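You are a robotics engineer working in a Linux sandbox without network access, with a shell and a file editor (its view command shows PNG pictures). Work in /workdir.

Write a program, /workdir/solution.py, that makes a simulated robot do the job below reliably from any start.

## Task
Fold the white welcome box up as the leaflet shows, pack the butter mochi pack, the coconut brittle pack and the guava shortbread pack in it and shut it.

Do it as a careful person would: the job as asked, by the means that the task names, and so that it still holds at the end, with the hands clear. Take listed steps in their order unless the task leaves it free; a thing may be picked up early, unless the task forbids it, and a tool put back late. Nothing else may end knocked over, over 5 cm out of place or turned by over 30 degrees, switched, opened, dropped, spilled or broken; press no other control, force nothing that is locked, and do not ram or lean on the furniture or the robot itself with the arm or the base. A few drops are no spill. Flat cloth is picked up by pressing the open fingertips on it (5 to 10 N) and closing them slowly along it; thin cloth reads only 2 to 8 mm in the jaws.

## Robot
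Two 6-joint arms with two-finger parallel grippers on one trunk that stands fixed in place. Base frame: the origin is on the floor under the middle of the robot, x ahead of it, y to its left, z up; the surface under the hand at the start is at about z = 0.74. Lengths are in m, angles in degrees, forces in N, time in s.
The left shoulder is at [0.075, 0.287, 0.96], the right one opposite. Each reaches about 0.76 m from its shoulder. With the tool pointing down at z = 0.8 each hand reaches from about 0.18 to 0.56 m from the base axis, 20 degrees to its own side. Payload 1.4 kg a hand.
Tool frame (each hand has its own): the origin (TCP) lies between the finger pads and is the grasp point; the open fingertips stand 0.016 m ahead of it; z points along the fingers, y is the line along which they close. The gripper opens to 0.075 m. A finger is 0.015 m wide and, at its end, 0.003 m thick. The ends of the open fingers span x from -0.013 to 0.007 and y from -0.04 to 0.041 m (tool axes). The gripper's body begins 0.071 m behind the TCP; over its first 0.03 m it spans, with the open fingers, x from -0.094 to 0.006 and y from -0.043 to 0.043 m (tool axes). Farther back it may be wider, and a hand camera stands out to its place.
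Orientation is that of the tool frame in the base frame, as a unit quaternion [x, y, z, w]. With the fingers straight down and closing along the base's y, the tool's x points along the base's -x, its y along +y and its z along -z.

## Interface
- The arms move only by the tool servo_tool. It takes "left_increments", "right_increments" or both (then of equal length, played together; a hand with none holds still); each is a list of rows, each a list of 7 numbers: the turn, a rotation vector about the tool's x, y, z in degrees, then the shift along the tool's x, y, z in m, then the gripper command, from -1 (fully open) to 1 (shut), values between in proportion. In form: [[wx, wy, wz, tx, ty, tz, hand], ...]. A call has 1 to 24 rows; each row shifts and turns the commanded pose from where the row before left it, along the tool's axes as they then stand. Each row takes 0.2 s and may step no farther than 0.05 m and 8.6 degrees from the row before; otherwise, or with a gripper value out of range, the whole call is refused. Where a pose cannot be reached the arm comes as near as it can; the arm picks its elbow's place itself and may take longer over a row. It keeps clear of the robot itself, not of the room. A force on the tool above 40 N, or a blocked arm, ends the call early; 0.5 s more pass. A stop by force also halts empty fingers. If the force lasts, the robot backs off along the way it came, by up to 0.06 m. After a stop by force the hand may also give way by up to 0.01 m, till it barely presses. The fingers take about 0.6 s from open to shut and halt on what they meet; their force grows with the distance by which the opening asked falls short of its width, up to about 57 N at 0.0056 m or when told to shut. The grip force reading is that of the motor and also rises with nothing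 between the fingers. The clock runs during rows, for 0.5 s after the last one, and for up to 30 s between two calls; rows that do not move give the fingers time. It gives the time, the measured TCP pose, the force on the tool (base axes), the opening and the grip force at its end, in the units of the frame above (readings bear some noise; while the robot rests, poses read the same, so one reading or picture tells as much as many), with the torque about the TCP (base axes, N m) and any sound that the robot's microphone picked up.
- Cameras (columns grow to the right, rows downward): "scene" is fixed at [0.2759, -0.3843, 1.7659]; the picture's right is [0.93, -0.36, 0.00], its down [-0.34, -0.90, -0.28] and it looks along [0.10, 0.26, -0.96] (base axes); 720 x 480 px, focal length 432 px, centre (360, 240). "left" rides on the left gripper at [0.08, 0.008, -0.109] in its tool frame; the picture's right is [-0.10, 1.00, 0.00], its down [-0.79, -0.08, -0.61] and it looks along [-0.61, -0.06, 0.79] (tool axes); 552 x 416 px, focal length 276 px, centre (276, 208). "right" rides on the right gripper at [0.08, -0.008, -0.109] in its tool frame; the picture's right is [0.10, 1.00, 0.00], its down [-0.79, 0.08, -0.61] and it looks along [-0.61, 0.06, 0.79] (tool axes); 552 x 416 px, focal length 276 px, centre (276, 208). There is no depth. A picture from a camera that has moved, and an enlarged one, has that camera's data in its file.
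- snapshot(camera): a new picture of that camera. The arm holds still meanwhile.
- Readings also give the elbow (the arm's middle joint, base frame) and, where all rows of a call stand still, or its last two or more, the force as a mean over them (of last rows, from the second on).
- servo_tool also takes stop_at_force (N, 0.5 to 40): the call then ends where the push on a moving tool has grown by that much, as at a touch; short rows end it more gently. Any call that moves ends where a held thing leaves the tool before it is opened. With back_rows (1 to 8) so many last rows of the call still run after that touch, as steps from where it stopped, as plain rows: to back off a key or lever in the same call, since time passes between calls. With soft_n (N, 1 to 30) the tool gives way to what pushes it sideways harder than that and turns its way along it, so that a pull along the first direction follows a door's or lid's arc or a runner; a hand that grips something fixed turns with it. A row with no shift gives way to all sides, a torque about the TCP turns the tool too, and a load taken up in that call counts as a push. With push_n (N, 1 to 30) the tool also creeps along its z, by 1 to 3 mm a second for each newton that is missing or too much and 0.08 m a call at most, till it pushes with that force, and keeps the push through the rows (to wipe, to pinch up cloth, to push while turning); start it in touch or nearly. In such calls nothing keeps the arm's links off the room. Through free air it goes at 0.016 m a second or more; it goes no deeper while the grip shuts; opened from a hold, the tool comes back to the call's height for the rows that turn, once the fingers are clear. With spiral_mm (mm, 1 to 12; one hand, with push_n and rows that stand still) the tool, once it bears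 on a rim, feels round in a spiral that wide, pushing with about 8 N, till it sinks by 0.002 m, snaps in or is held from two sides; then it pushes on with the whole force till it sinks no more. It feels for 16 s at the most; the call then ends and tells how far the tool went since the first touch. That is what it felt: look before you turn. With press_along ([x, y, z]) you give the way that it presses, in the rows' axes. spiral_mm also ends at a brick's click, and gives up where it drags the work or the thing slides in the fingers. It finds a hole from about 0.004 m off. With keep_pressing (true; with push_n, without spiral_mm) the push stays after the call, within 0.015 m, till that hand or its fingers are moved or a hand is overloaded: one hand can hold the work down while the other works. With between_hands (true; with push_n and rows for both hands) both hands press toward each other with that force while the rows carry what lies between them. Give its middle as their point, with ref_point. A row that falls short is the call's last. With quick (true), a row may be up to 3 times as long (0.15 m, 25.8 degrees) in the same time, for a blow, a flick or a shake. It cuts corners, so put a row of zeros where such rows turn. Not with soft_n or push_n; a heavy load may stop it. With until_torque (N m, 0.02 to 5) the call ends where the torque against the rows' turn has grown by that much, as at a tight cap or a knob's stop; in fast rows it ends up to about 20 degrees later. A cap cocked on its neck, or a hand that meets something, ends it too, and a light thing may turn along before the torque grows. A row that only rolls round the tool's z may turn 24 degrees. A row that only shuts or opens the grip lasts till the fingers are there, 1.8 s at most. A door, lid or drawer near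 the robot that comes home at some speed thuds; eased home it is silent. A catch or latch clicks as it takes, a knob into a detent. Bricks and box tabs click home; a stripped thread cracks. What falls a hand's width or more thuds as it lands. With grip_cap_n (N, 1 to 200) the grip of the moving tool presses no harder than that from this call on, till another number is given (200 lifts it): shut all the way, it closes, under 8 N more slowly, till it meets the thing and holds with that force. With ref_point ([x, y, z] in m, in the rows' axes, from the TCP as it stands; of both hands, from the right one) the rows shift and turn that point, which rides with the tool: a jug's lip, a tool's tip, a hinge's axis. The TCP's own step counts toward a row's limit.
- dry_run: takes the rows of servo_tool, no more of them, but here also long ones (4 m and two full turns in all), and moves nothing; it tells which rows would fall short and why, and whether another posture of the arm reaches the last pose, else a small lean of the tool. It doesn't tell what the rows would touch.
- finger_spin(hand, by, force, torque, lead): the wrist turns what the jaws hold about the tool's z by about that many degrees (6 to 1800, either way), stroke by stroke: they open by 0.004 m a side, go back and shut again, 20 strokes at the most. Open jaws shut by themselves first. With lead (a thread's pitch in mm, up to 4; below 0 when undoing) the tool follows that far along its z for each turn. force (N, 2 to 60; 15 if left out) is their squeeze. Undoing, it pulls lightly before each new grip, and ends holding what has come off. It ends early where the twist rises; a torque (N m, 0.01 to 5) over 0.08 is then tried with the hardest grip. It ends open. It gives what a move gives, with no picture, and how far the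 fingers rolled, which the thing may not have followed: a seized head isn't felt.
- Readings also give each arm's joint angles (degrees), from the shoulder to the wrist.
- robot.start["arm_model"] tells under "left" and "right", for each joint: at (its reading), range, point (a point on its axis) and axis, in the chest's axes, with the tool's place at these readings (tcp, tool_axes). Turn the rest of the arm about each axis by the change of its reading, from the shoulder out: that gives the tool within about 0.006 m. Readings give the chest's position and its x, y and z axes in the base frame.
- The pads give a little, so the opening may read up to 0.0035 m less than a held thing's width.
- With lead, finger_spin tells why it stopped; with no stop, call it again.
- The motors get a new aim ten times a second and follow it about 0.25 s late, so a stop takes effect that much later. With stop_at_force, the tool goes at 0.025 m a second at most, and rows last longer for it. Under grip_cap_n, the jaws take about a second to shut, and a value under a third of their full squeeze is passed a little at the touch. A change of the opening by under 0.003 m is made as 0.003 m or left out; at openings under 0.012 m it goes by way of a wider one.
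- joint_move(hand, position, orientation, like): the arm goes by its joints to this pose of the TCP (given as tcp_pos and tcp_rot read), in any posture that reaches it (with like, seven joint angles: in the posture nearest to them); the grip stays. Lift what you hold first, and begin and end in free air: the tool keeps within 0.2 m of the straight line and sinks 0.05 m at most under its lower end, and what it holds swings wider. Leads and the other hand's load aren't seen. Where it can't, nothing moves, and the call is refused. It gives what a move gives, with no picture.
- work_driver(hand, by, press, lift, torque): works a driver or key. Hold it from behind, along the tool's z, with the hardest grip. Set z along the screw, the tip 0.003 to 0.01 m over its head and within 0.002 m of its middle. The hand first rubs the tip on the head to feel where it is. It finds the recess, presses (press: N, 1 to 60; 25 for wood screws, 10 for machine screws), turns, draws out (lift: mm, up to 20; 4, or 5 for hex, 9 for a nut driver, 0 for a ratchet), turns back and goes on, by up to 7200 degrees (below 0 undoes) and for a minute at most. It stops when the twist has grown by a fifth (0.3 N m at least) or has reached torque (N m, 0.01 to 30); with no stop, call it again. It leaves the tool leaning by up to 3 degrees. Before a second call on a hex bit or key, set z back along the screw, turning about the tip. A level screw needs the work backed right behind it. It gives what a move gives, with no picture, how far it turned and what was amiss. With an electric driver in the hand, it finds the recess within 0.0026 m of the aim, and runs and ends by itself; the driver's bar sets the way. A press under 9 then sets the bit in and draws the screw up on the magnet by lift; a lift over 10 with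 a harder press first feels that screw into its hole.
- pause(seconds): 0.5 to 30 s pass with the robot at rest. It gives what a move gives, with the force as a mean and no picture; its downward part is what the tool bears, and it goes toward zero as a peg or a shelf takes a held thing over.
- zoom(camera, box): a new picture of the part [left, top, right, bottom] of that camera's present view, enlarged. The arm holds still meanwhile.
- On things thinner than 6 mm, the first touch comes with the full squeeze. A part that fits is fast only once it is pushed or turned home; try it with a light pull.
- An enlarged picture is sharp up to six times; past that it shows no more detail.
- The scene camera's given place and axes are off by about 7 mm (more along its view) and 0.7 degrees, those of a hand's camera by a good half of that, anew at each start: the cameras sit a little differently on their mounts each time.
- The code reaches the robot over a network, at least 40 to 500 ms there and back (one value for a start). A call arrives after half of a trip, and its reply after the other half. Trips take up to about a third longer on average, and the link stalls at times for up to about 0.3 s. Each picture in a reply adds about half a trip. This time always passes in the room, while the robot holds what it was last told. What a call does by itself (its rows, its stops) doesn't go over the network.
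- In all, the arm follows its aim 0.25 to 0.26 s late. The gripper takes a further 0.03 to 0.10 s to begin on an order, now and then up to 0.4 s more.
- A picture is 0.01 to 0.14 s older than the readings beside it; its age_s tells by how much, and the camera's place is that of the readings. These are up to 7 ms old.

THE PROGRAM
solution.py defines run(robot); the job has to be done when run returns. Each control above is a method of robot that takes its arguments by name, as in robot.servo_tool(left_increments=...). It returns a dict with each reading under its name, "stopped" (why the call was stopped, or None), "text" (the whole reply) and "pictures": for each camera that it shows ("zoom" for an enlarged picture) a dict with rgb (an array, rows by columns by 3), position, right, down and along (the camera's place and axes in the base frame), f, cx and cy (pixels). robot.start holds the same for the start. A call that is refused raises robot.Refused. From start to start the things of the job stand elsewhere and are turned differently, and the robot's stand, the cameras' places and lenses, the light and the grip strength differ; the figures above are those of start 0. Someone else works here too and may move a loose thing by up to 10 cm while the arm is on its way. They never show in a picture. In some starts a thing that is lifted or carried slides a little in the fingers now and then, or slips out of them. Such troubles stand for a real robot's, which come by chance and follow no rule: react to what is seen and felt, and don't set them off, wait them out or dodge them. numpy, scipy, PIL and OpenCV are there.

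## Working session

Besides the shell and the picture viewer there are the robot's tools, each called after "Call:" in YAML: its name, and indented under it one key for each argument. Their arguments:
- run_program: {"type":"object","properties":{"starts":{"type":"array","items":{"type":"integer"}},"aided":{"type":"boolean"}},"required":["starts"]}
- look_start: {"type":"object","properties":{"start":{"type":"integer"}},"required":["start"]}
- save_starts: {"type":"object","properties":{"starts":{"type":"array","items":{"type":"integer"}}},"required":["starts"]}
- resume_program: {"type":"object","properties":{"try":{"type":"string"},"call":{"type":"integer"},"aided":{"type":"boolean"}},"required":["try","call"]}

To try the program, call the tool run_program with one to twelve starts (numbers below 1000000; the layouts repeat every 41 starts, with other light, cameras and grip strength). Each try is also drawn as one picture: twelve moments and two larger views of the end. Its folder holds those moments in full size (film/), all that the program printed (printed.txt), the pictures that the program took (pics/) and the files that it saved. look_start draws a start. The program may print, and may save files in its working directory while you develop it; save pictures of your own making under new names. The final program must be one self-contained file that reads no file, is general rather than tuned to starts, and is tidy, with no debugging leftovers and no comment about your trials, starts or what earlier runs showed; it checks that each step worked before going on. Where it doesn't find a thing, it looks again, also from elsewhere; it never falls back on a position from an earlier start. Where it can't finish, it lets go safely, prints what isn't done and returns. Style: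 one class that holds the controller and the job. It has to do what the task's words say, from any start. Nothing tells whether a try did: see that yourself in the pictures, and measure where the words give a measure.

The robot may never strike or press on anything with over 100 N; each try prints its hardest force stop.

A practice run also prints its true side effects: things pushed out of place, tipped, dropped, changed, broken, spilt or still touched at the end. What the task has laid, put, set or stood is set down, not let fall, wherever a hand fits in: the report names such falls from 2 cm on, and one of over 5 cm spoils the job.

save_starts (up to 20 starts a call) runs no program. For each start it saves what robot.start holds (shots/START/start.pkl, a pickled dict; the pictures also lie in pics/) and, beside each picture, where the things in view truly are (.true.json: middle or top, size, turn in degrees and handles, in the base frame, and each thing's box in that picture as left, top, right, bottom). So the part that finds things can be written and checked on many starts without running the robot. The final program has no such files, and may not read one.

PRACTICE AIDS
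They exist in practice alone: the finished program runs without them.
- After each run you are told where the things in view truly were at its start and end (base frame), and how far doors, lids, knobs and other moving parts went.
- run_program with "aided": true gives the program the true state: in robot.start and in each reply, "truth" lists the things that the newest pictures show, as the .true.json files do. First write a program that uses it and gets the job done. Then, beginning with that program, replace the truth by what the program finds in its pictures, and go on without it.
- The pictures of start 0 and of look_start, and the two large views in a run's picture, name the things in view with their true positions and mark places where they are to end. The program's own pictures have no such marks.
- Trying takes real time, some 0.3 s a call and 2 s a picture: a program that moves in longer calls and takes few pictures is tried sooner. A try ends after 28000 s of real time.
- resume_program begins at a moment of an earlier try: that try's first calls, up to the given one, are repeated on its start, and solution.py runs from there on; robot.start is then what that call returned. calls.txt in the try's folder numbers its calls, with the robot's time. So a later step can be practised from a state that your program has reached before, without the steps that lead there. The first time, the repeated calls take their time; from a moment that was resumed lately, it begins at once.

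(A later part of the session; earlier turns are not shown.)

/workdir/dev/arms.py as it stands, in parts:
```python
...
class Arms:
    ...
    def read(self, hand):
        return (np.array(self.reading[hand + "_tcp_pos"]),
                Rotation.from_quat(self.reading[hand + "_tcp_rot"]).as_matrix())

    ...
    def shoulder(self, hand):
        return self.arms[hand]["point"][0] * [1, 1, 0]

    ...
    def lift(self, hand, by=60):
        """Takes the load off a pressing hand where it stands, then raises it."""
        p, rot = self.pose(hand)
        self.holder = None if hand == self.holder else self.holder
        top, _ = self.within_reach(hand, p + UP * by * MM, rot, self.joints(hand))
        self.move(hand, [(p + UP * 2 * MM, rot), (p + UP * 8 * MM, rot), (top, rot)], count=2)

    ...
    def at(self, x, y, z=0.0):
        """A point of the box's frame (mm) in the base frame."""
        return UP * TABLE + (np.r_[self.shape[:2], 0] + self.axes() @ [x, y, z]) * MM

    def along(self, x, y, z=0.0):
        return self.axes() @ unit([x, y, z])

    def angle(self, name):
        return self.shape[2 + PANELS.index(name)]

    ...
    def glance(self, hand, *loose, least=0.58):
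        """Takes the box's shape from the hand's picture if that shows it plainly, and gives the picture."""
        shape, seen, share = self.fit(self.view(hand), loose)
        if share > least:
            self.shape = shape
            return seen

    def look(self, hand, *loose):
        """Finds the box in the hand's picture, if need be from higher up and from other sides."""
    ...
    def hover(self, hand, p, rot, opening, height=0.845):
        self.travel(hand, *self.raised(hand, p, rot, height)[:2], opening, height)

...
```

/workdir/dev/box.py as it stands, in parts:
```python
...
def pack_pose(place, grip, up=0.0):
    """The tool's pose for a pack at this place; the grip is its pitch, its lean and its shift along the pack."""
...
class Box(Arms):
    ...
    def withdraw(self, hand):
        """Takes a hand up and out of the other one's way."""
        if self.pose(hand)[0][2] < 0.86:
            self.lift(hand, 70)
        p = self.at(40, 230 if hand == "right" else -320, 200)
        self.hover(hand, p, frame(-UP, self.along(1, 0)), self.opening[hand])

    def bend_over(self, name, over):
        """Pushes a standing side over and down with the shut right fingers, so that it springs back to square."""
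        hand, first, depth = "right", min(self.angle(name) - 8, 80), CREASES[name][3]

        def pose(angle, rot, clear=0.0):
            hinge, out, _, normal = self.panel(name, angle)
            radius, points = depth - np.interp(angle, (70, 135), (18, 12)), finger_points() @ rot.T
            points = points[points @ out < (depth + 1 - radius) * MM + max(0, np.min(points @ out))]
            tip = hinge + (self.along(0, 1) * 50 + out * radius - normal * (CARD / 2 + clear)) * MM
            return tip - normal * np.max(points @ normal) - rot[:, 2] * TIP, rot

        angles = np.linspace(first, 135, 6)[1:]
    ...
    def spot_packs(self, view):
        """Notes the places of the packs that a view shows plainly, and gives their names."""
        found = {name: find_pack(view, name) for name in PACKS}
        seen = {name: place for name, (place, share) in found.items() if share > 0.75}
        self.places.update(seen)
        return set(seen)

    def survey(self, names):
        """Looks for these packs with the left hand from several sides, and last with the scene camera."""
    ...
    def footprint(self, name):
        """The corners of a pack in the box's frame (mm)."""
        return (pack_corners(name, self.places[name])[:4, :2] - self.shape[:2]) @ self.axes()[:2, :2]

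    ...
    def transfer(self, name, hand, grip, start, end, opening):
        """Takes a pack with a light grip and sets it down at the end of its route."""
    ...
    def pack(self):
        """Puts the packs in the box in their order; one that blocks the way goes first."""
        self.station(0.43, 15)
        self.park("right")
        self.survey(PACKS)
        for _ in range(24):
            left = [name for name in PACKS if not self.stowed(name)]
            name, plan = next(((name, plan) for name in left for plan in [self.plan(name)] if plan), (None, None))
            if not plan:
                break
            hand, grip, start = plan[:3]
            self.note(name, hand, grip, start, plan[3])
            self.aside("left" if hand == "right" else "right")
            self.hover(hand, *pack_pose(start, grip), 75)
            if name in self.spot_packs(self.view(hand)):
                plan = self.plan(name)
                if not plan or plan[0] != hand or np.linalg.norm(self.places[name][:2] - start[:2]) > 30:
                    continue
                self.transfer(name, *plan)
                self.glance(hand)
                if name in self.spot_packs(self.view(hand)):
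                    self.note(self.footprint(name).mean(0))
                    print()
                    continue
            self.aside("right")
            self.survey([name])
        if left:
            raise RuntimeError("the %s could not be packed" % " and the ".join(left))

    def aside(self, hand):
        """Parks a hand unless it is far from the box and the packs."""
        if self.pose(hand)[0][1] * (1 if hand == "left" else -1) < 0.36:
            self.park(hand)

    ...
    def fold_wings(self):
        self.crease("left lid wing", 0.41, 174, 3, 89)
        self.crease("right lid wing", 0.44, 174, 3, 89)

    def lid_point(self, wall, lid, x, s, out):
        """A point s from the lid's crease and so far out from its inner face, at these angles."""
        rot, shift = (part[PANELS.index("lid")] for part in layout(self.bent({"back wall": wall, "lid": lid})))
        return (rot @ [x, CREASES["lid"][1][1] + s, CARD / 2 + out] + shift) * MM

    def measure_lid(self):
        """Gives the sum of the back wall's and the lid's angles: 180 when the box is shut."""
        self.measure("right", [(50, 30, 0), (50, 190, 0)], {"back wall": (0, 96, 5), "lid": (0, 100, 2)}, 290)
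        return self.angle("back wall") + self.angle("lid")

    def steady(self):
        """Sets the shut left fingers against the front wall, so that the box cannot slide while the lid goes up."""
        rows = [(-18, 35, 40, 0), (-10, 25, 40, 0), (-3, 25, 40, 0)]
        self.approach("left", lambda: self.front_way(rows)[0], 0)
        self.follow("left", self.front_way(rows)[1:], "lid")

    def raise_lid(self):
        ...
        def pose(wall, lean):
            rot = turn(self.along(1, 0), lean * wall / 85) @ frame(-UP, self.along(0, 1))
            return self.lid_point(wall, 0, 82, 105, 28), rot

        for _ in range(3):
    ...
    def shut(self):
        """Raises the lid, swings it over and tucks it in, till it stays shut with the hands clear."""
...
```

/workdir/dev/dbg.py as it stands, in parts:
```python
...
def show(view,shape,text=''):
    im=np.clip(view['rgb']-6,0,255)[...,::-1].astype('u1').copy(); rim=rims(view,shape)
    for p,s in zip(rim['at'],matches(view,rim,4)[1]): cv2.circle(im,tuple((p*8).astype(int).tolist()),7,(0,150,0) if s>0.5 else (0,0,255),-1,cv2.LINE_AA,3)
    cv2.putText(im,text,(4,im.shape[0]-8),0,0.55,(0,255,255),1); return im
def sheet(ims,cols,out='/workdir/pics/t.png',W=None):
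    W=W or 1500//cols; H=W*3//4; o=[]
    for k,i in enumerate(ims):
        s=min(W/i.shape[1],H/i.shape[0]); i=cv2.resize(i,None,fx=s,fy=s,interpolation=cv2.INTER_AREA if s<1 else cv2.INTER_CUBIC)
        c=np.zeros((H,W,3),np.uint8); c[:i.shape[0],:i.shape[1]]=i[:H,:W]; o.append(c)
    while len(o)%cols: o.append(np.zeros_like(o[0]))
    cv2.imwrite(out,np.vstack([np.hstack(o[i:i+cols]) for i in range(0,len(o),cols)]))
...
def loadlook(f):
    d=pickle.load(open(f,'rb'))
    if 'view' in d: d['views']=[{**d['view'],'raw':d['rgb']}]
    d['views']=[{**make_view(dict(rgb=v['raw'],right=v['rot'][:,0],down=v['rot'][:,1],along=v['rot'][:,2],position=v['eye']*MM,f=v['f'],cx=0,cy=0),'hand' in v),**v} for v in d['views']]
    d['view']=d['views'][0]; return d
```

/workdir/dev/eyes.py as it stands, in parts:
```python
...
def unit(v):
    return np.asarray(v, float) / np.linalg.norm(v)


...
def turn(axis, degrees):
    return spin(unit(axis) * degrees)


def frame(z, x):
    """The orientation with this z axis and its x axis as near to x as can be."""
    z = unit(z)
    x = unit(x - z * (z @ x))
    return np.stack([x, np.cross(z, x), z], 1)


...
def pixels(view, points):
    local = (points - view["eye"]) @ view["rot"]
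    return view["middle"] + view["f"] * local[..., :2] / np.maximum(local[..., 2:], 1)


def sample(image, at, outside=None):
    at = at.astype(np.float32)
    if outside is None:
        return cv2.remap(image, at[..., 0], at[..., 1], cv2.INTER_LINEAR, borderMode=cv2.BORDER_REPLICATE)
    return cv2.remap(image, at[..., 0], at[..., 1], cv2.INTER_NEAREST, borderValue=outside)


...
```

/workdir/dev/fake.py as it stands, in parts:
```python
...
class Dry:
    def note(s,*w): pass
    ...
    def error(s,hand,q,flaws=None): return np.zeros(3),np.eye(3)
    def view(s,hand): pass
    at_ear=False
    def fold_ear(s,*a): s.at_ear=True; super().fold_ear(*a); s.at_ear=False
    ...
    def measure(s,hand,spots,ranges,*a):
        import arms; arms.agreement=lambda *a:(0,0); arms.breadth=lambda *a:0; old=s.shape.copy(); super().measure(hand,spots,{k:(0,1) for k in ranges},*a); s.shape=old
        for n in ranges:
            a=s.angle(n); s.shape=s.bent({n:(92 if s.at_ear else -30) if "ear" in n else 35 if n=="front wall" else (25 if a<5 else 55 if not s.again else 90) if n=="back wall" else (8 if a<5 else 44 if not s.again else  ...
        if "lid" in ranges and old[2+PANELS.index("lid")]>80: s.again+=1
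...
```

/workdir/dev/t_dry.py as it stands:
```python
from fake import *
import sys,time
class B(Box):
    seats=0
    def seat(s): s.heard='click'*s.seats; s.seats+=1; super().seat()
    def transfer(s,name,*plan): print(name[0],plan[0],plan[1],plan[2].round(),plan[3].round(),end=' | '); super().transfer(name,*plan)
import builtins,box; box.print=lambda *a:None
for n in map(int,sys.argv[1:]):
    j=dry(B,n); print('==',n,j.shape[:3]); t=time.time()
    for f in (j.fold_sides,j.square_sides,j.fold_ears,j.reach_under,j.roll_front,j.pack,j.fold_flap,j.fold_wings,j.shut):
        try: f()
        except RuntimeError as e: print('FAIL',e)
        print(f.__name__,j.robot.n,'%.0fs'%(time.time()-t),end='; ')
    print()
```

View /workdir/pics/t.png

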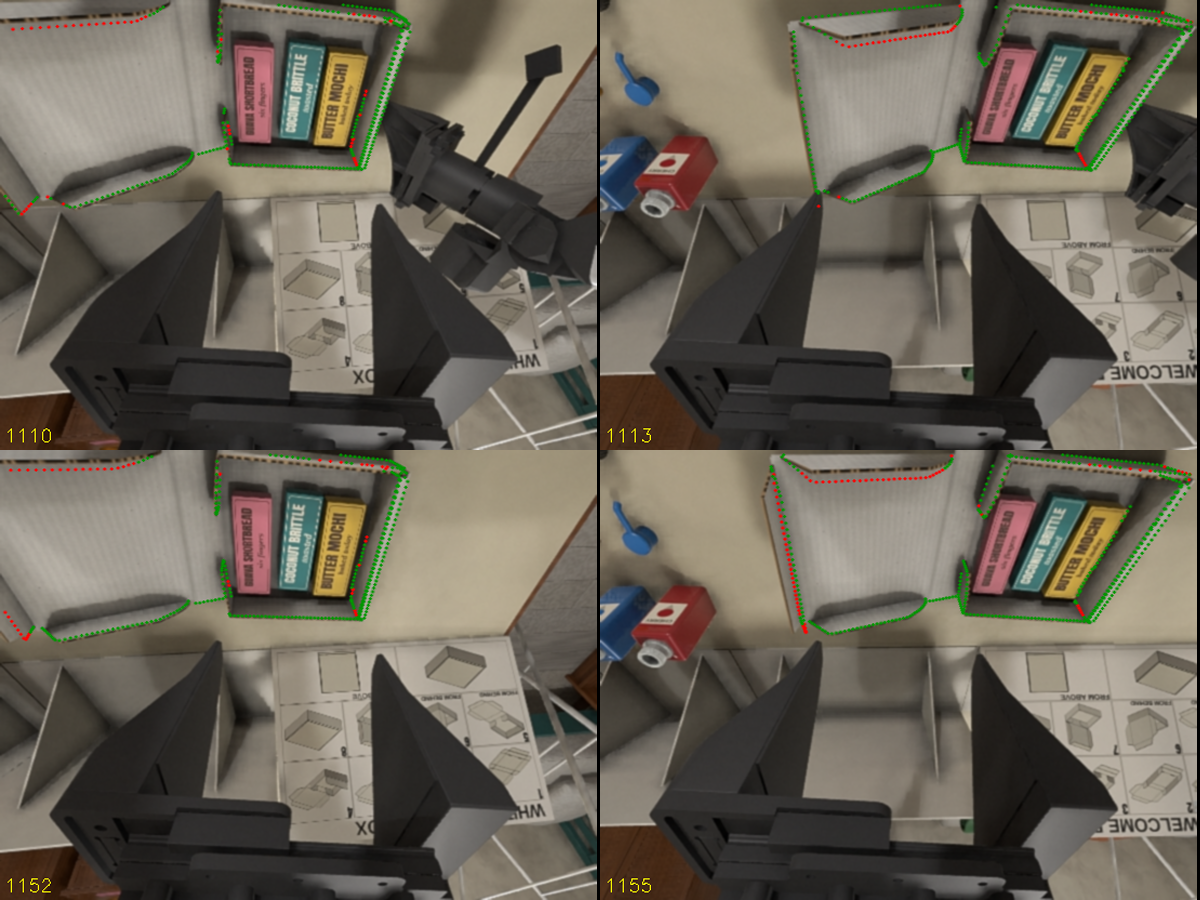

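```bash
cd /workdir; for s in 9 18 2; do echo "#### $s"; sed -n '/== roll_front/,$p' runs/091_start$s/log.txt | sed 's/;[0-9/]*\/ /; /g' | cut -c1-420 | head -8; done
```

```text
#### 9
== roll_front [596] t853 [0.392, -0.255] 178.0  fw=89 iw=86 lbe=79 lfe=90 ls=90 rbe=82 rfe=90 rs=90 wt=93
 Lr78(3,4,0);1/1/1/1/<33,7,1> Lr81(1,4,1); M rs=90-0; Pc(560,136,177)e(-2,7,0) Pg(546,31,161)e(-2,7,0) Pb(389,130,20)e(-4,7,0) Pc(558,136,177)e(-4,7,0) Pg(544,32,160)e(-4,8,0)   butter mochi pack right [20, 0, 0] [389.9 130.3 200.8] [ 429.7 -209.   179.6];  Pb(399,132,21)e(5,9,1) Pg(548,32,161)e(0,8,0)1/1/0/1/   held 43.3 7.3;  Lr72(1,5,1);   w 43.3 F 3;  Lr81(1,6,1); Pb(439,-196,0)e(18,5,1)   [-12.6 -44.3]; 
   coconut brittle pack left [24, 0, 0] [558.4 136.7 177.6] [427.4 -91.1 179.5];  Pc(560,135,177)e(-2,6,0) Pg(546,30,160)e(-2,6,0)   coconut brittle pack left [24, 0, 0] [560.4 135.8 177.7] [427.4 -91.1 179.5];  Pc(559,135,177)e(-3,6,0) Pg(546,30,160)e(-2,6,0)   coconut brittle pack left [24, 0, 0] [559.6 135.1 177.7] [427.4 -91.1 179.5];  Pc(560,135,177)e(-2,6,0) Pg(546,30,160)e(-2,6,0)   coconut brittle pack left [
#### 18
== roll_front [623] t1019 [0.376, -0.265] 177.0  fw=89 iw=86 lbe=83 lfe=90 ls=90 rbe=83 rfe=90 rs=90 wt=93
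 Lr76(-7,-4,0);1/1/1/1/<59,7,2> Lr83(-6,-3,0); M rs=90-0; Pc(632,11,112)e(-5,2,0) Pb(428,85,173)e(-7,5,0) Pg(436,4,179)e(-7,5,0) Pc(627,14,112)e(-10,5,0)   butter mochi pack right [20, 0, 0] [428.9  85.9 173.7] [ 432.2 -225.8  179.4];  Pb(444,79,173)e(8,0,0) Pg(443,-1,0)e(0,0,0)1/1/1/0/   held 43.2 6.6;  Lr67(-6,-3,0);   w 43.2 F 1;  Lr80(-5,-4,0); Pb(448,-215,179)e(23,-2,0)   [-17.7 -45.6]; 
   butter mochi pack right [0, 0, 0] [ 448.1 -215.7  179.7] [ 433.3 -226.1  179.3];  Pb(429,-214,179)e(4,-1,0)1/0/1/1/   held 43.2 5.9; <0,3,0> Lr72(-5,-4,0);   w 43.2 F -0;  Lr79(-5,-3,1); Pb(422,-213,179)e(-6,-1,0)   [  7.4 -44.2]; 
   coconut brittle pack left [44, 0, 0] [627.5  14.2 134. ] [ 431.2 -107.6  179.5];  Pc(632,9,112)e(-5,0,0)   coconut brittle pack left [44, 0, 0] [632.1   9.9 134.1] [ 431.2 -107.6  179.5];  Pc(633,10,112)e(-4,1,0)   coconut brittle pack left [44, 0, 0] [633.   10.1 134.1] [ 431.2 -107.6  179.5];  Pc(631,10,112)e(-6,1,0)   coconut brittle pack left [44, 0, 0] [631.8  10.7 134.1] [ 431.2 -107.6  179.5];  Pc(632,9,112
#### 2
== roll_front [646] t1129 [0.391, -0.108] 178.0  fw=89 iw=87 lbe=86 lfe=90 ls=90 rbe=85 rfe=90 rs=90 wt=93
 Lr74(3,2,1);2/1/1/1/<32,5,2> Lr78(2,-4,0); M rs=92+0; Pg(529,146,3)e(0,0,0) Pc(610,228,161)e(0,0,0) Pb(443,217,178)e(-1,0,0) Pc(608,227,160)e(-2,-1,0) Pg(527,146,2)e(-1,0,0)   butter mochi pack left [10, 0, 0] [443.1 217.5 178.5] [427.8 -70.5 180.2];  Pb(444,216,178)e(0,-1,0) Pc(608,226,161)e(-2,-2,0) Pg(527,144,2)e(-1,-1,0)0/1/1/1/   held 42.9 7.0;  Ll71(1,-3,0);   w 43.2 F 6;  Ll80(4,-5,0); Pb(430,-60,1)e(5,-2,0) 
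   coconut brittle pack left [34, 0, 0] [608.6 226.2 161.4] [427.   44.1 180. ];  Pg(529,145,3)e(0,0,0) Pc(611,226,161)e(0,-2,0)   coconut brittle pack left [34, 0, 0] [611.2 226.9 161.2] [427.   44.1 180. ];  Pg(529,144,2)e(0,-1,0) Pc(610,226,161)e(0,-2,0)   coconut brittle pack left [34, 0, 0] [610.9 226.6 161.2] [427.   44.1 180. ];  Pg(528,144,2)e(0,-1,0) Pc(610,226,160)e(0,-2,0)   coconut brittle pack left [34, 
```

```bash
cd /workdir; sed -n '655,668p' runs/091_start9/calls.txt | cut -c1-110; grep -n "^   coconut" runs/091_start9/log.txt | head -1 | awk '{print substr($0,length($0)-420)}'; sed -n '/    def pack(self)/,/def aside/p' dev/box.py | sed -n 14,22p
```

```text
655 965.6 s snapshot
656 968.6 s servo_tool
657 968.6 s snapshot
658 974.0 s servo_tool
659 979.4 s servo_tool
660 979.5 s snapshot
661 982.4 s servo_tool
662 982.5 s snapshot
663 987.9 s servo_tool
664 993.5 s servo_tool
665 993.6 s snapshot
666 996.5 s servo_tool
667 996.6 s snapshot
668 1002.0 s servo_tool
35.1 177.5] [427.4 -91.1 179.5];  Pc(559,135,177)e(-3,6,0) Pg(546,30,160)e(-2,6,0)   coconut brittle pack left [24, 0, 0] [559.8 135.5 177.6] [427.4 -91.1 179.5];  Pc(560,135,177)e(-2,6,0) Pg(546,30,160)e(-2,6,0)   coconut brittle pack left [24, 0, 0] [560.2 135.5 177.6] [427.4 -91.1 179.5];  Pc(560,135,177)e(-2,6,0) Pg(546,30,160)e(-2,6,0)FAIL the coconut brittle pack and the guava shortbread pack could not be packed
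            self.hover(hand, *pack_pose(start, grip), 75)
            if name in self.spot_packs(self.view(hand)):
                plan = self.plan(name)
                if not plan or plan[0] != hand or np.linalg.norm(self.places[name][:2] - start[:2]) > 30:
                    continue
                self.transfer(name, *plan)
                self.glance(hand)
                if name in self.spot_packs(self.view(hand)):
                    self.note(self.footprint(name).mean(0))
```

```bash
cd /workdir; for s in 11 0; do echo "#### $s"; sed -n '/== fold_flap/,/== fold_wings/p' runs/091_start$s/log.txt | sed 's/ *L[lr][0-9]*([-0-9,]*)[^;]*;//g; s/[0-9]\/[0-9]\/[0-9]\/[0-9]\///g; s/ lid wing//; s/ease [0-9.]* //; s/-*[0-9]:[-0-9]*\/w[0-9]*\/F[0-9]* -*[0-9]:[-0-9]*\/w[0-9]*\/F[0-9]* //; s/the force on the tool passed its limit//' | cut -c1-230; done; grep -ho " M [^;]*;" runs/091_*/log.txt | tr ' ;' '\n\n' | grep = | sed 's/=[-0-9]*[0-9]\([+-][0-9]*\)$/ \1/' | awk '{e=$2<0?-$2:$2; n[$1]++; if(e>4)b[$1]=b[$1]" "$2} END{for(k in n)print k,n[k],b[k]}' | cut -c1-150
```

```text
#### 11
== fold_flap [862] t1364 [0.416, -0.088] -180.0  fw=89 iw=86 lbe=82 lfe=90 ls=90 lf=67 rbe=84 rfe=90 rs=90 wt=93
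<1,8,0> M rs=90+0;   left (0, -1) up -2.2; -3:0/w53/F23 -3:0/w46/F24 -3:1/w46/F24 -2:2/w46/F24 99:17/w32/F18<-2,1,-1> M llw=17-1;
   left (0, -1) up -2.4; 0:17/w75/F23 0:17/w67/F24 0:18/w66/F24 99:118/w31/F17 M llw=67-1;
   left (0, -1) up -1.6; 0:67/w75/F23 9:67/w71/F22 17:76/w67/F24 24:88/w61/F24 30:106/w50/F20 35:122/w40/F22<-2,1,-1> 36:138/w31/F21 28:158/w21/F23  >>973 stopped in row 3 (right hand):  at 45 N 
0:166/w16/F17 99:166/w16/F18  >>975 stopped in row 9 (right hand):  at 40 N 
<1,2,-1> M llw=100-0;
<31,-4,3> M rs=90+0;   right (0, 1) up 0.6; -3:1/w51/F25 -3:0/w43/F24 -3:0/w37/F25 -3:1/w37/F26 -2:2/w37/F26 99:0/w26/F19 M rlw=0+2;
   right (0, 1) up 0.7; -3:0/w51/F25 -3:0/w43/F24 -3:1/w38/F24 -3:1/w38/F25 -2:2/w38/F25 99:7/w26/F19 M rlw=7+3;
   right (0, 1) up 1.1; 0:7/w75/F23 0:7/w66/F24 0:10/w62/F25 0:11/w62/F26 99:51/w43/F20 M rlw=27-1;
   right (0, 1) up 0.6; 0:27/w75/F25 0:27/w66/F25 0:29/w61/F24 0:30/w60/F26 99:103/w33/F21 M rlw=58-2;
   right (0, 1) up 0.5; 0:58/w75/F25 10:58/w66/F28 18:67/w61/F26 26:77/w55/F22 32:90/w45/F20 32:104/w34/F20 32:122/w22/F20 32:134/w17/F21  >>1148 stopped in row 3 (right hand): the held thing left the tool
0:88/w9/F5<1,1,2> 99:88/w9/F7 M rlw=72-0;
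   right (0, 1) up -1.2; 0:72/w74/F23 9:72/w74/F23 16:72/w69/F25 23:85/w62/F19 29:101/w52/F18 32:118/w42/F21<2,1,0> 32:138/w31/F19 25:157/w22/F20 0:172/w18/F31 99:172/w18/F31 M rlw=102-0;

== fold_wings [1194] t1898 [0.449, -0.078] -177.0  fw=89 iw=86 lbe=82 lfe=90 llw=100 ls=90 lf=67 rbe=84 rfe=90 rlw=102 rs=90 wt=93
#### 0
== fold_flap [902] t1497 [0.4, -0.116] -179.0  fw=89 iw=86 lbe=80 lfe=90 ls=90 lf=67 rbe=84 rfe=90 rs=92 wt=93
<8,9,0> M rs=92-2;   left (0, -1) up 0.3; -3:0/w52/F26 -3:0/w45/F24 -3:1/w45/F26 -2:1/w45/F24 99:10/w30/F17<-2,1,-1> M llw=10-0;
   left (0, -1) up -2.2; 0:10/w75/F26 0:10/w68/F26 0:12/w68/F25 99:90/w47/F21<-3,1,-1> M llw=50-2;
   left (0, -1) up -2.4; 0:50/w75/F25 10:59/w64/F22 19:76/w57/F21 28:89/w51/F17 37:105/w42/F20<-4,1,-2> 44:121/w33/F24 44:142/w21/F23<-2,0,-1> 44:159/w12/F26  >>1012 stopped in row 2 (right hand):  at 46 N 
0:148/w8/F6 99:153/w8/F7  >>1014 stopped in row 6 (right hand):  at 46 N 
<-4,7,-3> M llw=87-1;
   left (0, 1) up -0.2; 0:87/w74/F25 9:87/w74/F23 16:87/w68/F25 23:90/w62/F22 29:109/w51/F18<-3,-1,-1> 33:120/w45/F20 34:141/w32/F29 25:162/w22/F31  >>1045 stopped in row 2 (right hand):  at 48 N 
0:167/w18/F20 99:167/w18/F18  >>1047 stopped in row 13 (right hand):  at 43 N 
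<-2,-2,-1> M llw=102+0;
<51,-9,10> M rs=90+0;   right (0, 1) up 0.8; -3:0/w52/F25 -3:0/w47/F21 -3:0/w47/F24 -2:0/w47/F26 99:3/w33/F19 M rlw=3+3;
   right (0, 1) up 1.4; -3:3/w52/F25 -3:3/w47/F24 -3:3/w47/F26 -2:3/w47/F27 99:37/w36/F16 M rlw=17-1;
   right (0, 1) up 0.7; 0:17/w75/F26 0:17/w66/F25 0:18/w63/F24 0:19/w63/F25 99:63/w42/F17<3,3,3> M rlw=34-0;
   right (0, 1) up 0.9; 0:34/w75/F26 0:34/w66/F24 0:45/w57/F22 0:60/w48/F26 0:74/w39/F27 0:88/w31/F24 0:90/w31/F25 99:132/w22/F19 M rlw=76+0;
   right (0, 1) up 0.2; 0:76/w74/F25 9:76/w74/F22 16:76/w69/F24 23:87/w61/F22 29:98/w55/F20 32:116/w43/F20 32:137/w31/F20 25:157/w22/F20 0:172/w18/F34 99:172/w18/F33 <-2,0,0> M rlw=103+1;

== fold_wings [1232] t2043 [0.44, -0.106] -176.0  fw=89 iw=87 lbe=80 lfe=90 llw=101 ls=90 lf=67 rbe=84 rfe=90 rlw=103 rs=90 wt=93
llw 18 
fw 8 
lf 10 
lfe 8 
rbe 16 
ls 32 
l 10  +84 +86 +84 +85 +73 +73 +81 +84 +83 +84
rlw 23 
rfe 8 
rs 82  -6 -6 -5
bw 10  +60 +68 +62 +71 +70 +79 +59 +71 +63 +73
lbe 16 
```

```bash
cd /workdir/dev; python - <<'E'
s=open('box.py').read()
a=s.index("    def measure_lid(self):"); b=s.index("    def steady(self):")
s=s[:a]+'''    def packs_show(self, view):
        """Whether the packs' colours show inside the box."""
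        grid = np.array([[self.at(x, y, 22) / MM for x in range(-50, 51, 10)] for y in range(-60, 61, 10)])
        rgb = sample(view["rgb"], pixels(view, grid))
        self.note("spread %.2f" % np.log(rgb[..., 0] / rgb[..., 2]).std())
        return np.log(rgb[..., 0] / rgb[..., 2]).std() > 0.15

    def measure_lid(self):
        """Gives the sum of the back wall's and the lid's angles: 180 when the box is shut."""
        spots = [(50, 10, 0), (50, 190, 0)]
        self.hover("right", self.at(50, 10, 290), frame(-UP, self.along(1, 0)), 75, 0.99)
        ajar = self.packs_show(self.look("right", "back wall"))
        ranges = {"back wall": (0, 72, 4), "lid": (0, 64, 2)} if ajar else {"back wall": (78, 95, 4), "lid": (50, 100, 2)}
        self.measure("right", spots, ranges, 290)
        return self.angle("back wall") + self.angle("lid")

'''+s[b:]
s=s.replace('''            rot = turn(self.along(1, 0), lean * wall / 85) @ frame(-UP, self.along(0, 1))
            return self.lid_point(wall, 0, 82, 105, 28), rot
''','''            swivel = turn(self.along(1, 0), lean * wall / 85 - wall) @ frame(-UP, self.along(0, 1))
            return self.lid_point(wall, 0, 79, 105, 28), turn(self.along(1, 0), wall) @ turn(self.along(0, 1), -7) @ swivel
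''')
s=s.replace('0.41, 174, 3, 89','0.41, 164, 3, 89').replace('0.44, 174, 3, 89','0.44, 164, 3, 89')
a=s.index("            self.hover(hand, *pack_pose(start, grip), 75)\n"); b=s.index("        if left:\n")
s=s[:a]+'''            self.find(hand, name, pack_pose(start, grip)[1])
            plan = self.plan(name)
            if plan and plan[0] == hand and np.linalg.norm(self.places[name][:2] - start[:2]) < 30:
                self.transfer(name, *plan)
                self.find(hand, name, self.command[hand][1])
                self.note(self.footprint(name).mean(0))
                print()
'''+s[b:]
s=s.replace('''        self.lift(hand, 70)
        self.hover(hand, *self.command[hand], 75)
''','''        self.lift(hand, 70)

    def find(self, hand, name, rot):
        """Looks for a pack from over its last place, or from as near as the upright hand comes; else all around."""
        out = np.r_[self.places[name][:2] * MM, 0] - self.shoulder(hand)
        short = max(0, np.linalg.norm(out) - 0.47)
        spot = self.shoulder(hand) + out - unit(out) * short + UP * (0.865 + short / 2)
        self.hover(hand, spot, frame(-UP, -out if short > 0.05 else rot[:, 0]), 75)
        view = self.view(hand)
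        if np.linalg.norm(self.places[name][:2] - self.shape[:2]) < 90:
            self.glance(hand)
        if name not in self.spot_packs(view):
            self.aside("right")
            self.survey([name])
''')
open('box.py','w').write(s)
s=open('fake.py').read()
s=s.replace("    def view(s,hand): pass","    def view(s,hand): pass\n    def packs_show(s,v): return True")
open('fake.py','w').write(s)
E
(timeout 280 python t_dry.py 2 | cut -c1-150 | head -20) & (timeout 280 python t_dry.py 18 | cut -c1-150 | head -20); wait
```

```text
== 2 [ 478. -100.  169.]
fold_sides 212 3s; square_sides 283 4s; fold_ears 363 4s; reach_under 384 5s; roll_front 541 5s; b left [10, 0, 0] [445. 218. 179.] [433. -65. 180.] |
!! left call 937 row 6 of 7 margin -13.6 [31. 61. 31. 88. 94. 31.] [0.4 0.1 0.9] ['shut', '<module>']
!! left call 982 row 5 of 7 margin 0.9 [32. 63. 33. 87. 94. 32.] [0.4 0.  0.9] ['shut', '<module>']
!! left call 982 row 6 of 7 margin -13.6 [31. 61. 31. 88. 94. 31.] [0.4 0.1 0.9] ['shut', '<module>']
!! right call 1003 row 4 of 7 margin -9.3 [ 5. 16. 62. 88. 89.  5.] [ 0.4 -0.3  1.1] ['shut', '<module>']
shut 1007 16s; 
== 18 [ 485. -260.  156.]
fold_sides 202 2s; square_sides 274 3s; fold_ears 353 4s; reach_under 374 5s; roll_front 531 6s; b right [20, 0, 0] [436.  80. 174.] [ 433. -225.  180
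shut 1000 24s; 
```

Call:
resume_program:
  try: "091_start6"
  call: 1079
  aided: true

```text
start 6: the program ran to its end; ended at 2132 s after 330 calls; force stops 2, the hardest at 47 N; side effects: sy bottle1 was pushed out of place; picture: runs/092_start6/film.png
truly, at the start (base frame, m): white welcome box middle [0.404, -0.141, 0.741], turned 162.0 degrees; butter mochi pack middle [0.291, 0.138, 0.751], turned -169.0 degrees; white welcome box inside top [0.403, -0.143, 0.743], turned 162.0 degrees; coconut brittle pack middle [0.516, 0.181, 0.749], turned 11.0 degrees; guava shortbread pack middle [0.406, 0.194, 0.75], turned 109.0 degrees; white welcome box right side middle [0.298, -0.108, 0.741], turned to 0.0 degrees (shut 90.0, open 0.0); white welcome box right back ear middle [0.263, -0.217, 0.741], turned to 0.0 degrees (shut 90.0, open 0.0); white welcome box right front ear middle [0.334, 0.004, 0.741], turned to -0.0 degrees (shut 90.0, open 0.0); white welcome box back wall middle [0.368, -0.252, 0.741], turned to -0.0 degrees (shut 90.0, open 0.0); white welcome box front wall middle [0.439, -0.031, 0.741], turned to -0.0 degrees (shut 90.0, open 0.0); white welcome box inner wall middle [0.455, 0.021, 0.741], turned to 0.0 degrees (shut 90.0, open 0.0); white welcome box wall top middle [0.447, -0.005, 0.741], turned to -0.0 degrees (shut 90.0, open 0.0); white welcome box left side middle [0.509, -0.175, 0.741], turned to 0.0 degrees (shut 90.0, open 0.0); white welcome box right lid wing middle [0.238, -0.329, 0.741], turned to 0.0 degrees (shut 90.0, open 0.0); white welcome box left back ear middle [0.474, -0.285, 0.741], turned to 0.0 degrees (shut 90.0, open 0.0); white welcome box lid middle [0.335, -0.357, 0.741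], turned to 0.0 degrees (shut 90.0, open 0.0)
truly, at the end (base frame, m): white welcome box inside top [0.429, -0.102, 0.743], turned 174.0 degrees; white welcome box right back ear middle [0.361, -0.183, 0.766], turned to 89.4 degrees (shut 90.0, open 0.0); white welcome box back wall middle [0.42, -0.193, 0.766], turned to 87.4 degrees (shut 90.0, open 0.0); white welcome box lid middle [0.428, -0.108, 0.789], turned to 92.8 degrees (shut 90.0, open 0.0); white welcome box right lid wing middle [0.349, -0.097, 0.771], turned to 97.0 degrees (shut 90.0, open 0.0); white welcome box right side middle [0.343, -0.092, 0.766], turned to 89.5 degrees (shut 90.0, open 0.0); white welcome box left side middle [0.515, -0.109, 0.766], turned to 89.5 degrees (shut 90.0, open 0.0); white welcome box wall top middle [0.438, -0.012, 0.789], turned to 92.6 degrees (shut 90.0, open 0.0); red syrup bottle middle [0.517, -0.534, 0.803], turned -126.0 degrees; white welcome box lid flap middle [0.437, -0.021, 0.769], turned to 86.8 degrees (shut 90.0, open 0.0); white welcome box inner wall middle [0.437, -0.016, 0.766], turned to 86.6 degrees (shut 90.0, open 0.0); white welcome box front wall middle [0.438, -0.009, 0.766], turned to 89.4 degrees (shut 90.0, open 0.0); bamboo torch leaflet middle [0.706, -0.346, 0.873], turned 90.0 degrees
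truly, parts that move: white welcome box right side turns from 90 (shut) to 0 (open) degrees: 0 at the start, 0 to 160.4 on the way, 89.5 at the end; white welcome box right back ear turns from 90 (shut) to 0 (open) degrees: 0 at the start, -77 to 155.4 on the way, 89.4 at the end; white welcome box right front ear turns from 90 (shut) to 0 (open) degrees: -0 at the start, -77.1 to 154.5 on the way, 89.6 at the end; white welcome box back wall turns from 90 (shut) to 0 (open) degrees: -0 at the start, -0.6 to 90.5 on the way, 87.4 at the end; white welcome box front wall turns from 90 (shut) to 0 (open) degrees: -0 at the start, -0 to 90.9 on the way, 89.4 at the end; white welcome box inner wall turns from 90 (shut) to 0 (open) degrees: 0 at the start, 0 to 109.4 on the way, 86.6 at the end; white welcome box wall top turns from 90 (shut) to 0 (open) degrees: -0 at the start, -0 to 97.7 on the way, 92.6 at the end; white welcome box left side turns from 90 (shut) to 0 (open) degrees: 0 at the start, 0 to 160.8 on the way, 89.5 at the end
FAIL the lid would not stay shut
 [1409] t2131 [0.43, -0.092] 174.0  bw=87 fw=89 iw=87 lbe=89 lfe=90 llw=99 ls=90 l=93 lf=87 rbe=89 rfe=90 rlw=97 rs=90 wt=93
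```

```bash
cd /workdir; cat $(ls -d runs/*/ | tail -1)log.txt | sed 's/,6[0-9],[89][0-9],[0-9]* d/ d/g' | cut -c1-900
```

```text
 Ll77(0,-0,1);0/1/1/1/0,-0,66,102,99 d2 F4; 0,-0,66,102,99 d2 F2;    lean 25;  Lr87(-0,3,1);1/1/1/1/3,-2 d5 F-4; 3,1 d10 F-4; 3,10 d5 F-0<1,3,0>; 3,6 d4 F-0<1,2,-1>; 3,4 d2 F-0; 3,2 d2 F-1; 3,14 d7 F3<0,-2,1>; 3,8 d4 F2;  Lr78(-1,2,0);   spread 0.46;  Lr82(1,1,0);<0,-2,0> Lr85(2,4,0); M bw=32-4 l=-1+5;32,-1 d3 F-1; 32,-1 d2 F-3; 43,0 d3 F-1; 53,2 d1 F-0; 63,4 d1 F-1; 73,5 d1 F-1; 83,6 d2 F0; 90,12 d1 F2; 90,28 d1 F1; 90,39 d2 F3; 90,49 d1 F4; 90,57 d1 F3; 90,65 d1 F4;  Ll61(-2,3,0) rbe=90-8;90,65 d2 F-0; 90,65 d1 F1; 90,69 d1 F2;  [1137] t1644 [0.43, -0.089] 175.0  bw=90 fw=89 iw=86 lbe=90 lfe=90 llw=99 ls=90 l=69 lf=66 rbe=90 rfe=90 rlw=97 rs=90 wt=93
90,69 d3 F2; 90,69 d1 F2; 90,69 d1 F2; 90,70 d2 F-3;  [1142] t1650 [0.43, -0.089] 175.0  bw=90 fw=89 iw=86 lbe=90 lfe=90 llw=99 ls=90 l=70 lf=66 rbe=90 rfe=90 rlw=97 rs=90 wt=93
90,71 d0 F0; 85,75,79,97,99 d5 F8<0,-2,0>;  >>1147 stopped in row 1 (left hand): the held thing left the tool
86,80,107,97,99 d4 F1<0,-2,-1>; 86,80,106,97,99 d2 F2; 87,84,92,97,99 d3 F2; 87,88,90,97,99 d5 F2; 88,92,88,97,99 d1 F1;  [1152] t1661 [0.43, -0.093] 174.0  bw=88 fw=89 iw=86 lbe=90 lfe=90 llw=99 ls=90 l=92 lf=88 rbe=90 rfe=90 rlw=97 rs=90 wt=93
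 Lr86(0,4,1) rbe=89-8;   spread 0.30;  Lr86(1,2,1) rbe=89-8; Lr81(2,4,1) rbe=89-7; M bw=87-67 l=93-93; [1167] t1702 [0.43, -0.093] 174.0  bw=87 fw=89 iw=86 lbe=89 lfe=90 llw=99 ls=90 l=93 lf=87 rbe=89 rfe=90 rlw=97 rs=90 wt=93
 Ll56(0,4,1) rbe=89-7 bw=87-68 l=93-93 lf=87-17; Ll62(1,6,1) rbe=89-7 bw=87-67 l=93-93 lf=87-17;1/1/1/1/87,93,87,97,99 d1 F2; 87,93,87,97,99 d1 F1;  >>1179 the right forearm leant on something, up to 10 N
87,93,87,97,99 d5 F-4; 87,93,87,97,99 d2 F-1; 87,93,87,97,99 d4 F-2; 87,93,87,97,99 d2 F-1; 87,93,87,97,99 d2 F0; 87,93,87,97,99 d1 F-3; 87,93,87,97,99 d0 F1; 87,93,87,97,99 d2 F1; 87,93,87,97,99 d2 F2; 87,93,87,97,99 d0 F0; 87,93,87,97,99 d1 F0; 87,93,87,97,99 d1 F2; 87,93,87,97,99 d1 F2;  Ll69(1,4,1) rbe=89-7 l=93-27 lf=87-17;87,93,87,97,99 d3 F-1; 87,93,87,97,99 d2 F1; 87,93,87,97,99 d1 F3;  [1199] t1755 [0.43, -0.093] 174.0  bw=87 fw=89 iw=86 lbe=89 lfe=90 llw=99 ls=90 l=93 lf=87 rbe=89 rfe=90 rlw=97 rs=90 wt=93
87,93,87,97,99 d4 F2; 87,93,87,97,99 d1 F2; 87,93,87,97,99 d1 F-1; 88,93,87,97,99 d1 F-0;  [1204] t1761 [0.43, -0.093] 174.0  bw=88 fw=89 iw=86 lbe=89 lfe=90 llw=99 ls=90 l=93 lf=87 rbe=89 rfe=90 rlw=97 rs=90 wt=93
88,93,87,97,99 d2 F0; 88,93,87,97,99 d1 F-0; 87,93,87,97,99 d1 F2; 87,93,87,97,99 d2 F1; 87,93,87,97,99 d1 F-0; 87,93,87,97,99 d1 F0; 87,93,87,97,99 d2 F0;  [1213] t1770 [0.43, -0.093] 174.0  bw=87 fw=89 iw=86 lbe=89 lfe=90 llw=99 ls=90 l=93 lf=87 rbe=89 rfe=90 rlw=97 rs=90 wt=93
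 Lr83(2,6,1) rbe=89-7;   spread 0.30;  Lr83(1,8,1) rbe=89-7; Lr83(2,6,1) rbe=89-7; M bw=87-71 l=93-89; [1228] t1812 [0.43, -0.093] 174.0  bw=87 fw=89 iw=86 lbe=89 lfe=90 llw=99 ls=90 l=93 lf=87 rbe=89 rfe=90 rlw=97 rs=90 wt=93
 Ll58(1,4,1) rbe=89-7 bw=87-71 l=93-89 lf=87-17; Ll64(-0,3,0) rbe=89-7 bw=87-71 l=93-89 lf=87-17;1/1/1/1/87,93,87,97,99 d1 F3; 87,93,87,97,99 d1 F2; 87,93,87,97,99 d3 F-3; 87,93,87,97,99 d1 F-2; 87,93,87,97,99 d3 F-2; 87,93,87,97,99 d2 F-1; 87,93,87,97,99 d2 F0; 87,93,87,97,99 d1 F-1; 87,93,87,97,99 d2 F-1; 87,93,87,97,99 d2 F1; 87,93,87,97,99 d2 F2; 87,93,87,97,99 d1 F2; 87,93,87,97,99 d0 F2; 87,93,87,97,99 d1 F2; 87,93,87,97,99 d1 F2;  Ll57(15,-3,4) rbe=89-7 l=93-27 lf=87-17;87,93,87,97,99 d3 F-1; 87,93,87,97,99 d1 F1; 87,93,87,97,99 d2 F2;  [1260] t1864 [0.43, -0.093] 174.0  bw=87 fw=89 iw=87 lbe=89 lfe=90 llw=99 ls=90 l=93 lf=87 rbe=89 rfe=90 rlw=97 rs=90 wt=93
87,93,87,97,99 d2 F3; 87,93,87,97,99 d1 F2; 87,93,87,97,99 d2 F-1; 87,93,87,97,99 d2 F-2;  [1265] t1871 [0.43, -0.093] 174.0  bw=87 fw=89 iw=87 lbe=89 lfe=90 llw=99 ls=90 l=93 lf=87 rbe=89 rfe=90 rlw=97 rs=90 wt=93
87,93,87,97,99 d1 F-0; 87,93,87,97,99 d1 F0; 87,93,87,97,99 d1 F1; 87,93,87,97,99 d2 F0; 87,93,87,97,99 d1 F0; 87,93,87,97,99 d1 F-1; 87,93,87,97,99 d1 F0;  [1273] t1878 [0.43, -0.093] 174.0  bw=87 fw=89 iw=87 lbe=89 lfe=90 llw=99 ls=90 l=93 lf=87 rbe=89 rfe=90 rlw=97 rs=90 wt=93
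 Lr81(1,1,1);   spread 0.30;  Lr81(1,0,1); Lr69(1,3,1); M bw=87-67 l=93-93; [1288] t1920 [0.43, -0.093] 174.0  bw=87 fw=89 iw=87 lbe=89 lfe=90 llw=99 ls=90 l=93 lf=87 rbe=89 rfe=90 rlw=97 rs=90 wt=93
 Ll60(-13,3,0) bw=87-68 l=93-93 lf=87-17;1/0/1/1/87,93,87,97,99 d1 F2; 87,93,87,97,99 d1 F2;  >>1299 the right forearm leant on something, up to 5 N
87,93,87,97,99 d3 F-3; 87,93,87,97,99 d2 F-2; 87,93,87,97,99 d2 F-2; 87,93,87,97,99 d1 F-1; 87,93,87,97,99 d1 F-1; 87,93,87,97,99 d2 F1; 87,93,87,97,99 d1 F-1; 87,93,87,97,99 d3 F-2; 87,93,87,97,99 d2 F2; 87,93,87,97,99 d1 F2; 87,93,87,97,99 d1 F1; 87,93,87,97,99 d0 F2; 87,93,87,97,99 d1 F2;  Ll65(-5,-4,-0) l=93-27 lf=87-17;87,93,87,97,99 d1 F-0; 87,93,87,97,99 d2 F2; 87,93,87,97,99 d1 F3;  [1318] t1967 [0.43, -0.092] 174.0  bw=87 fw=89 iw=87 lbe=89 lfe=90 llw=99 ls=90 l=93 lf=87 rbe=89 rfe=90 rlw=97 rs=90 wt=93
87,93,87,97,99 d3 F2; 87,93,87,97,99 d2 F2; 87,93,87,97,99 d1 F1; 87,93,87,97,99 d2 F-2;  [1323] t1973 [0.43, -0.092] 174.0  bw=87 fw=89 iw=87 lbe=89 lfe=90 llw=99 ls=90 l=93 lf=87 rbe=89 rfe=90 rlw=97 rs=90 wt=93
87,93,87,97,99 d4 F-1; 87,93,87,97,99 d1 F0; 87,93,87,97,99 d1 F0; 87,93,87,97,99 d3 F-0; 87,93,87,97,99 d0 F0; 87,93,87,97,99 d1 F0; 87,93,87,97,99 d1 F1;  [1333] t1982 [0.43, -0.092] 174.0  bw=87 fw=89 iw=87 lbe=89 lfe=90 llw=99 ls=90 l=93 lf=87 rbe=89 rfe=90 rlw=97 rs=90 wt=93
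 Lr83(-0,-6,1);   spread 0.30;  Lr86(0,-7,1); Lr74(1,-7,1); M bw=87-67 l=93-93; [1348] t2023 [0.43, -0.092] 174.0  bw=87 fw=89 iw=87 lbe=89 lfe=90 llw=99 ls=90 l=93 lf=87 rbe=89 rfe=90 rlw=97 rs=90 wt=93
 Ll55(-0,-6,1) bw=87-68 l=93-93 lf=87-17; Ll70(1,-8,1) bw=87-67 l=93-93 lf=87-17;1/0/0/1/87,93,87,97,99 d1 F1; 87,93,87,97,99 d2 F2; 87,93,87,97,99 d3 F-1; 87,93,87,97,99 d1 F-3; 87,93,87,97,99 d2 F-2; 87,93,87,97,99 d2 F-2; 87,93,87,97,99 d2 F0; 87,93,87,97,99 d2 F-2; 87,93,87,97,99 d3 F-0; 87,93,87,97,99 d2 F0; 87,93,87,97,99 d2 F1; 87,93,87,97,99 d1 F2; 87,93,87,97,99 d2 F2; 87,93,87,97,99 d1 F1; 87,93,87,97,99 d2 F1;  Ll74(-2,-8,1) l=93-27 lf=87-17;87,93,87,97,99 d3 F-2; 87,93,87,97,99 d2 F1; 87,93,87,97,99 d1 F2;  [1380] t2075 [0.43, -0.092] 174.0  bw=87 fw=89 iw=87 lbe=89 lfe=90 llw=99 ls=90 l=93 lf=87 rbe=89 rfe=90 rlw=97 rs=90 wt=93
87,93,87,97,99 d3 F2; 87,93,87,97,99 d2 F1; 87,93,87,97,99 d2 F-1; 87,93,87,97,99 d1 F-1;  [1385] t2081 [0.43, -0.092] 174.0  bw=87 fw=89 iw=87 lbe=89 lfe=90 llw=99 ls=90 l=93 lf=87 rbe=89 rfe=90 rlw=97 rs=90 wt=93
87,93,87,97,99 d2 F-2; 87,93,87,97,99 d0 F2; 87,93,87,97,99 d1 F1; 87,93,87,97,99 d2 F-0; 87,93,87,97,99 d1 F-0; 87,93,87,97,99 d1 F-0; 87,93,87,97,99 d1 F1;  [1394] t2090 [0.43, -0.092] 174.0  bw=87 fw=89 iw=87 lbe=89 lfe=90 llw=99 ls=90 l=93 lf=87 rbe=89 rfe=90 rlw=97 rs=90 wt=93
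 Lr85(1,-9,0);   spread 0.30;  Lr87(1,-10,0) wt=93+7; Lr83(1,-8,1); M bw=87-79 l=93-81; [1409] t2131 [0.43, -0.092] 174.0  bw=87 fw=89 iw=87 lbe=89 lfe=90 llw=99 ls=90 l=93 lf=87 rbe=89 rfe=90 rlw=97 rs=90 wt=93
FAIL the lid would not stay shut
```

```bash
cd /workdir/dev; ls ../runs/092_start6/look11* | tr '\n' ' ' | sed 's/..\/runs\/092_start6\///g'; python - <<'E'
from dbg import *
ims=[]
for k in (1164,1167):
    d=loadlook('/workdir/runs/092_start6/look%d.pkl'%k); sh=d['true'].copy(); sh[:3]=d['found'][:3]; ims.append(show(d['view'],sh,str(k)))
ims.append(cv2.imread(sorted(__import__('glob').glob('/workdir/runs/092_start6/film/*'))[-1]))
sheet(ims,3,W=500)
E
```

```text
look1110.pkl look1113.pkl look1116.pkl look1134.pkl look1161.pkl look1164.pkl look1167.pkl look1169.pkl look1171.pkl look1196.pkl 
```

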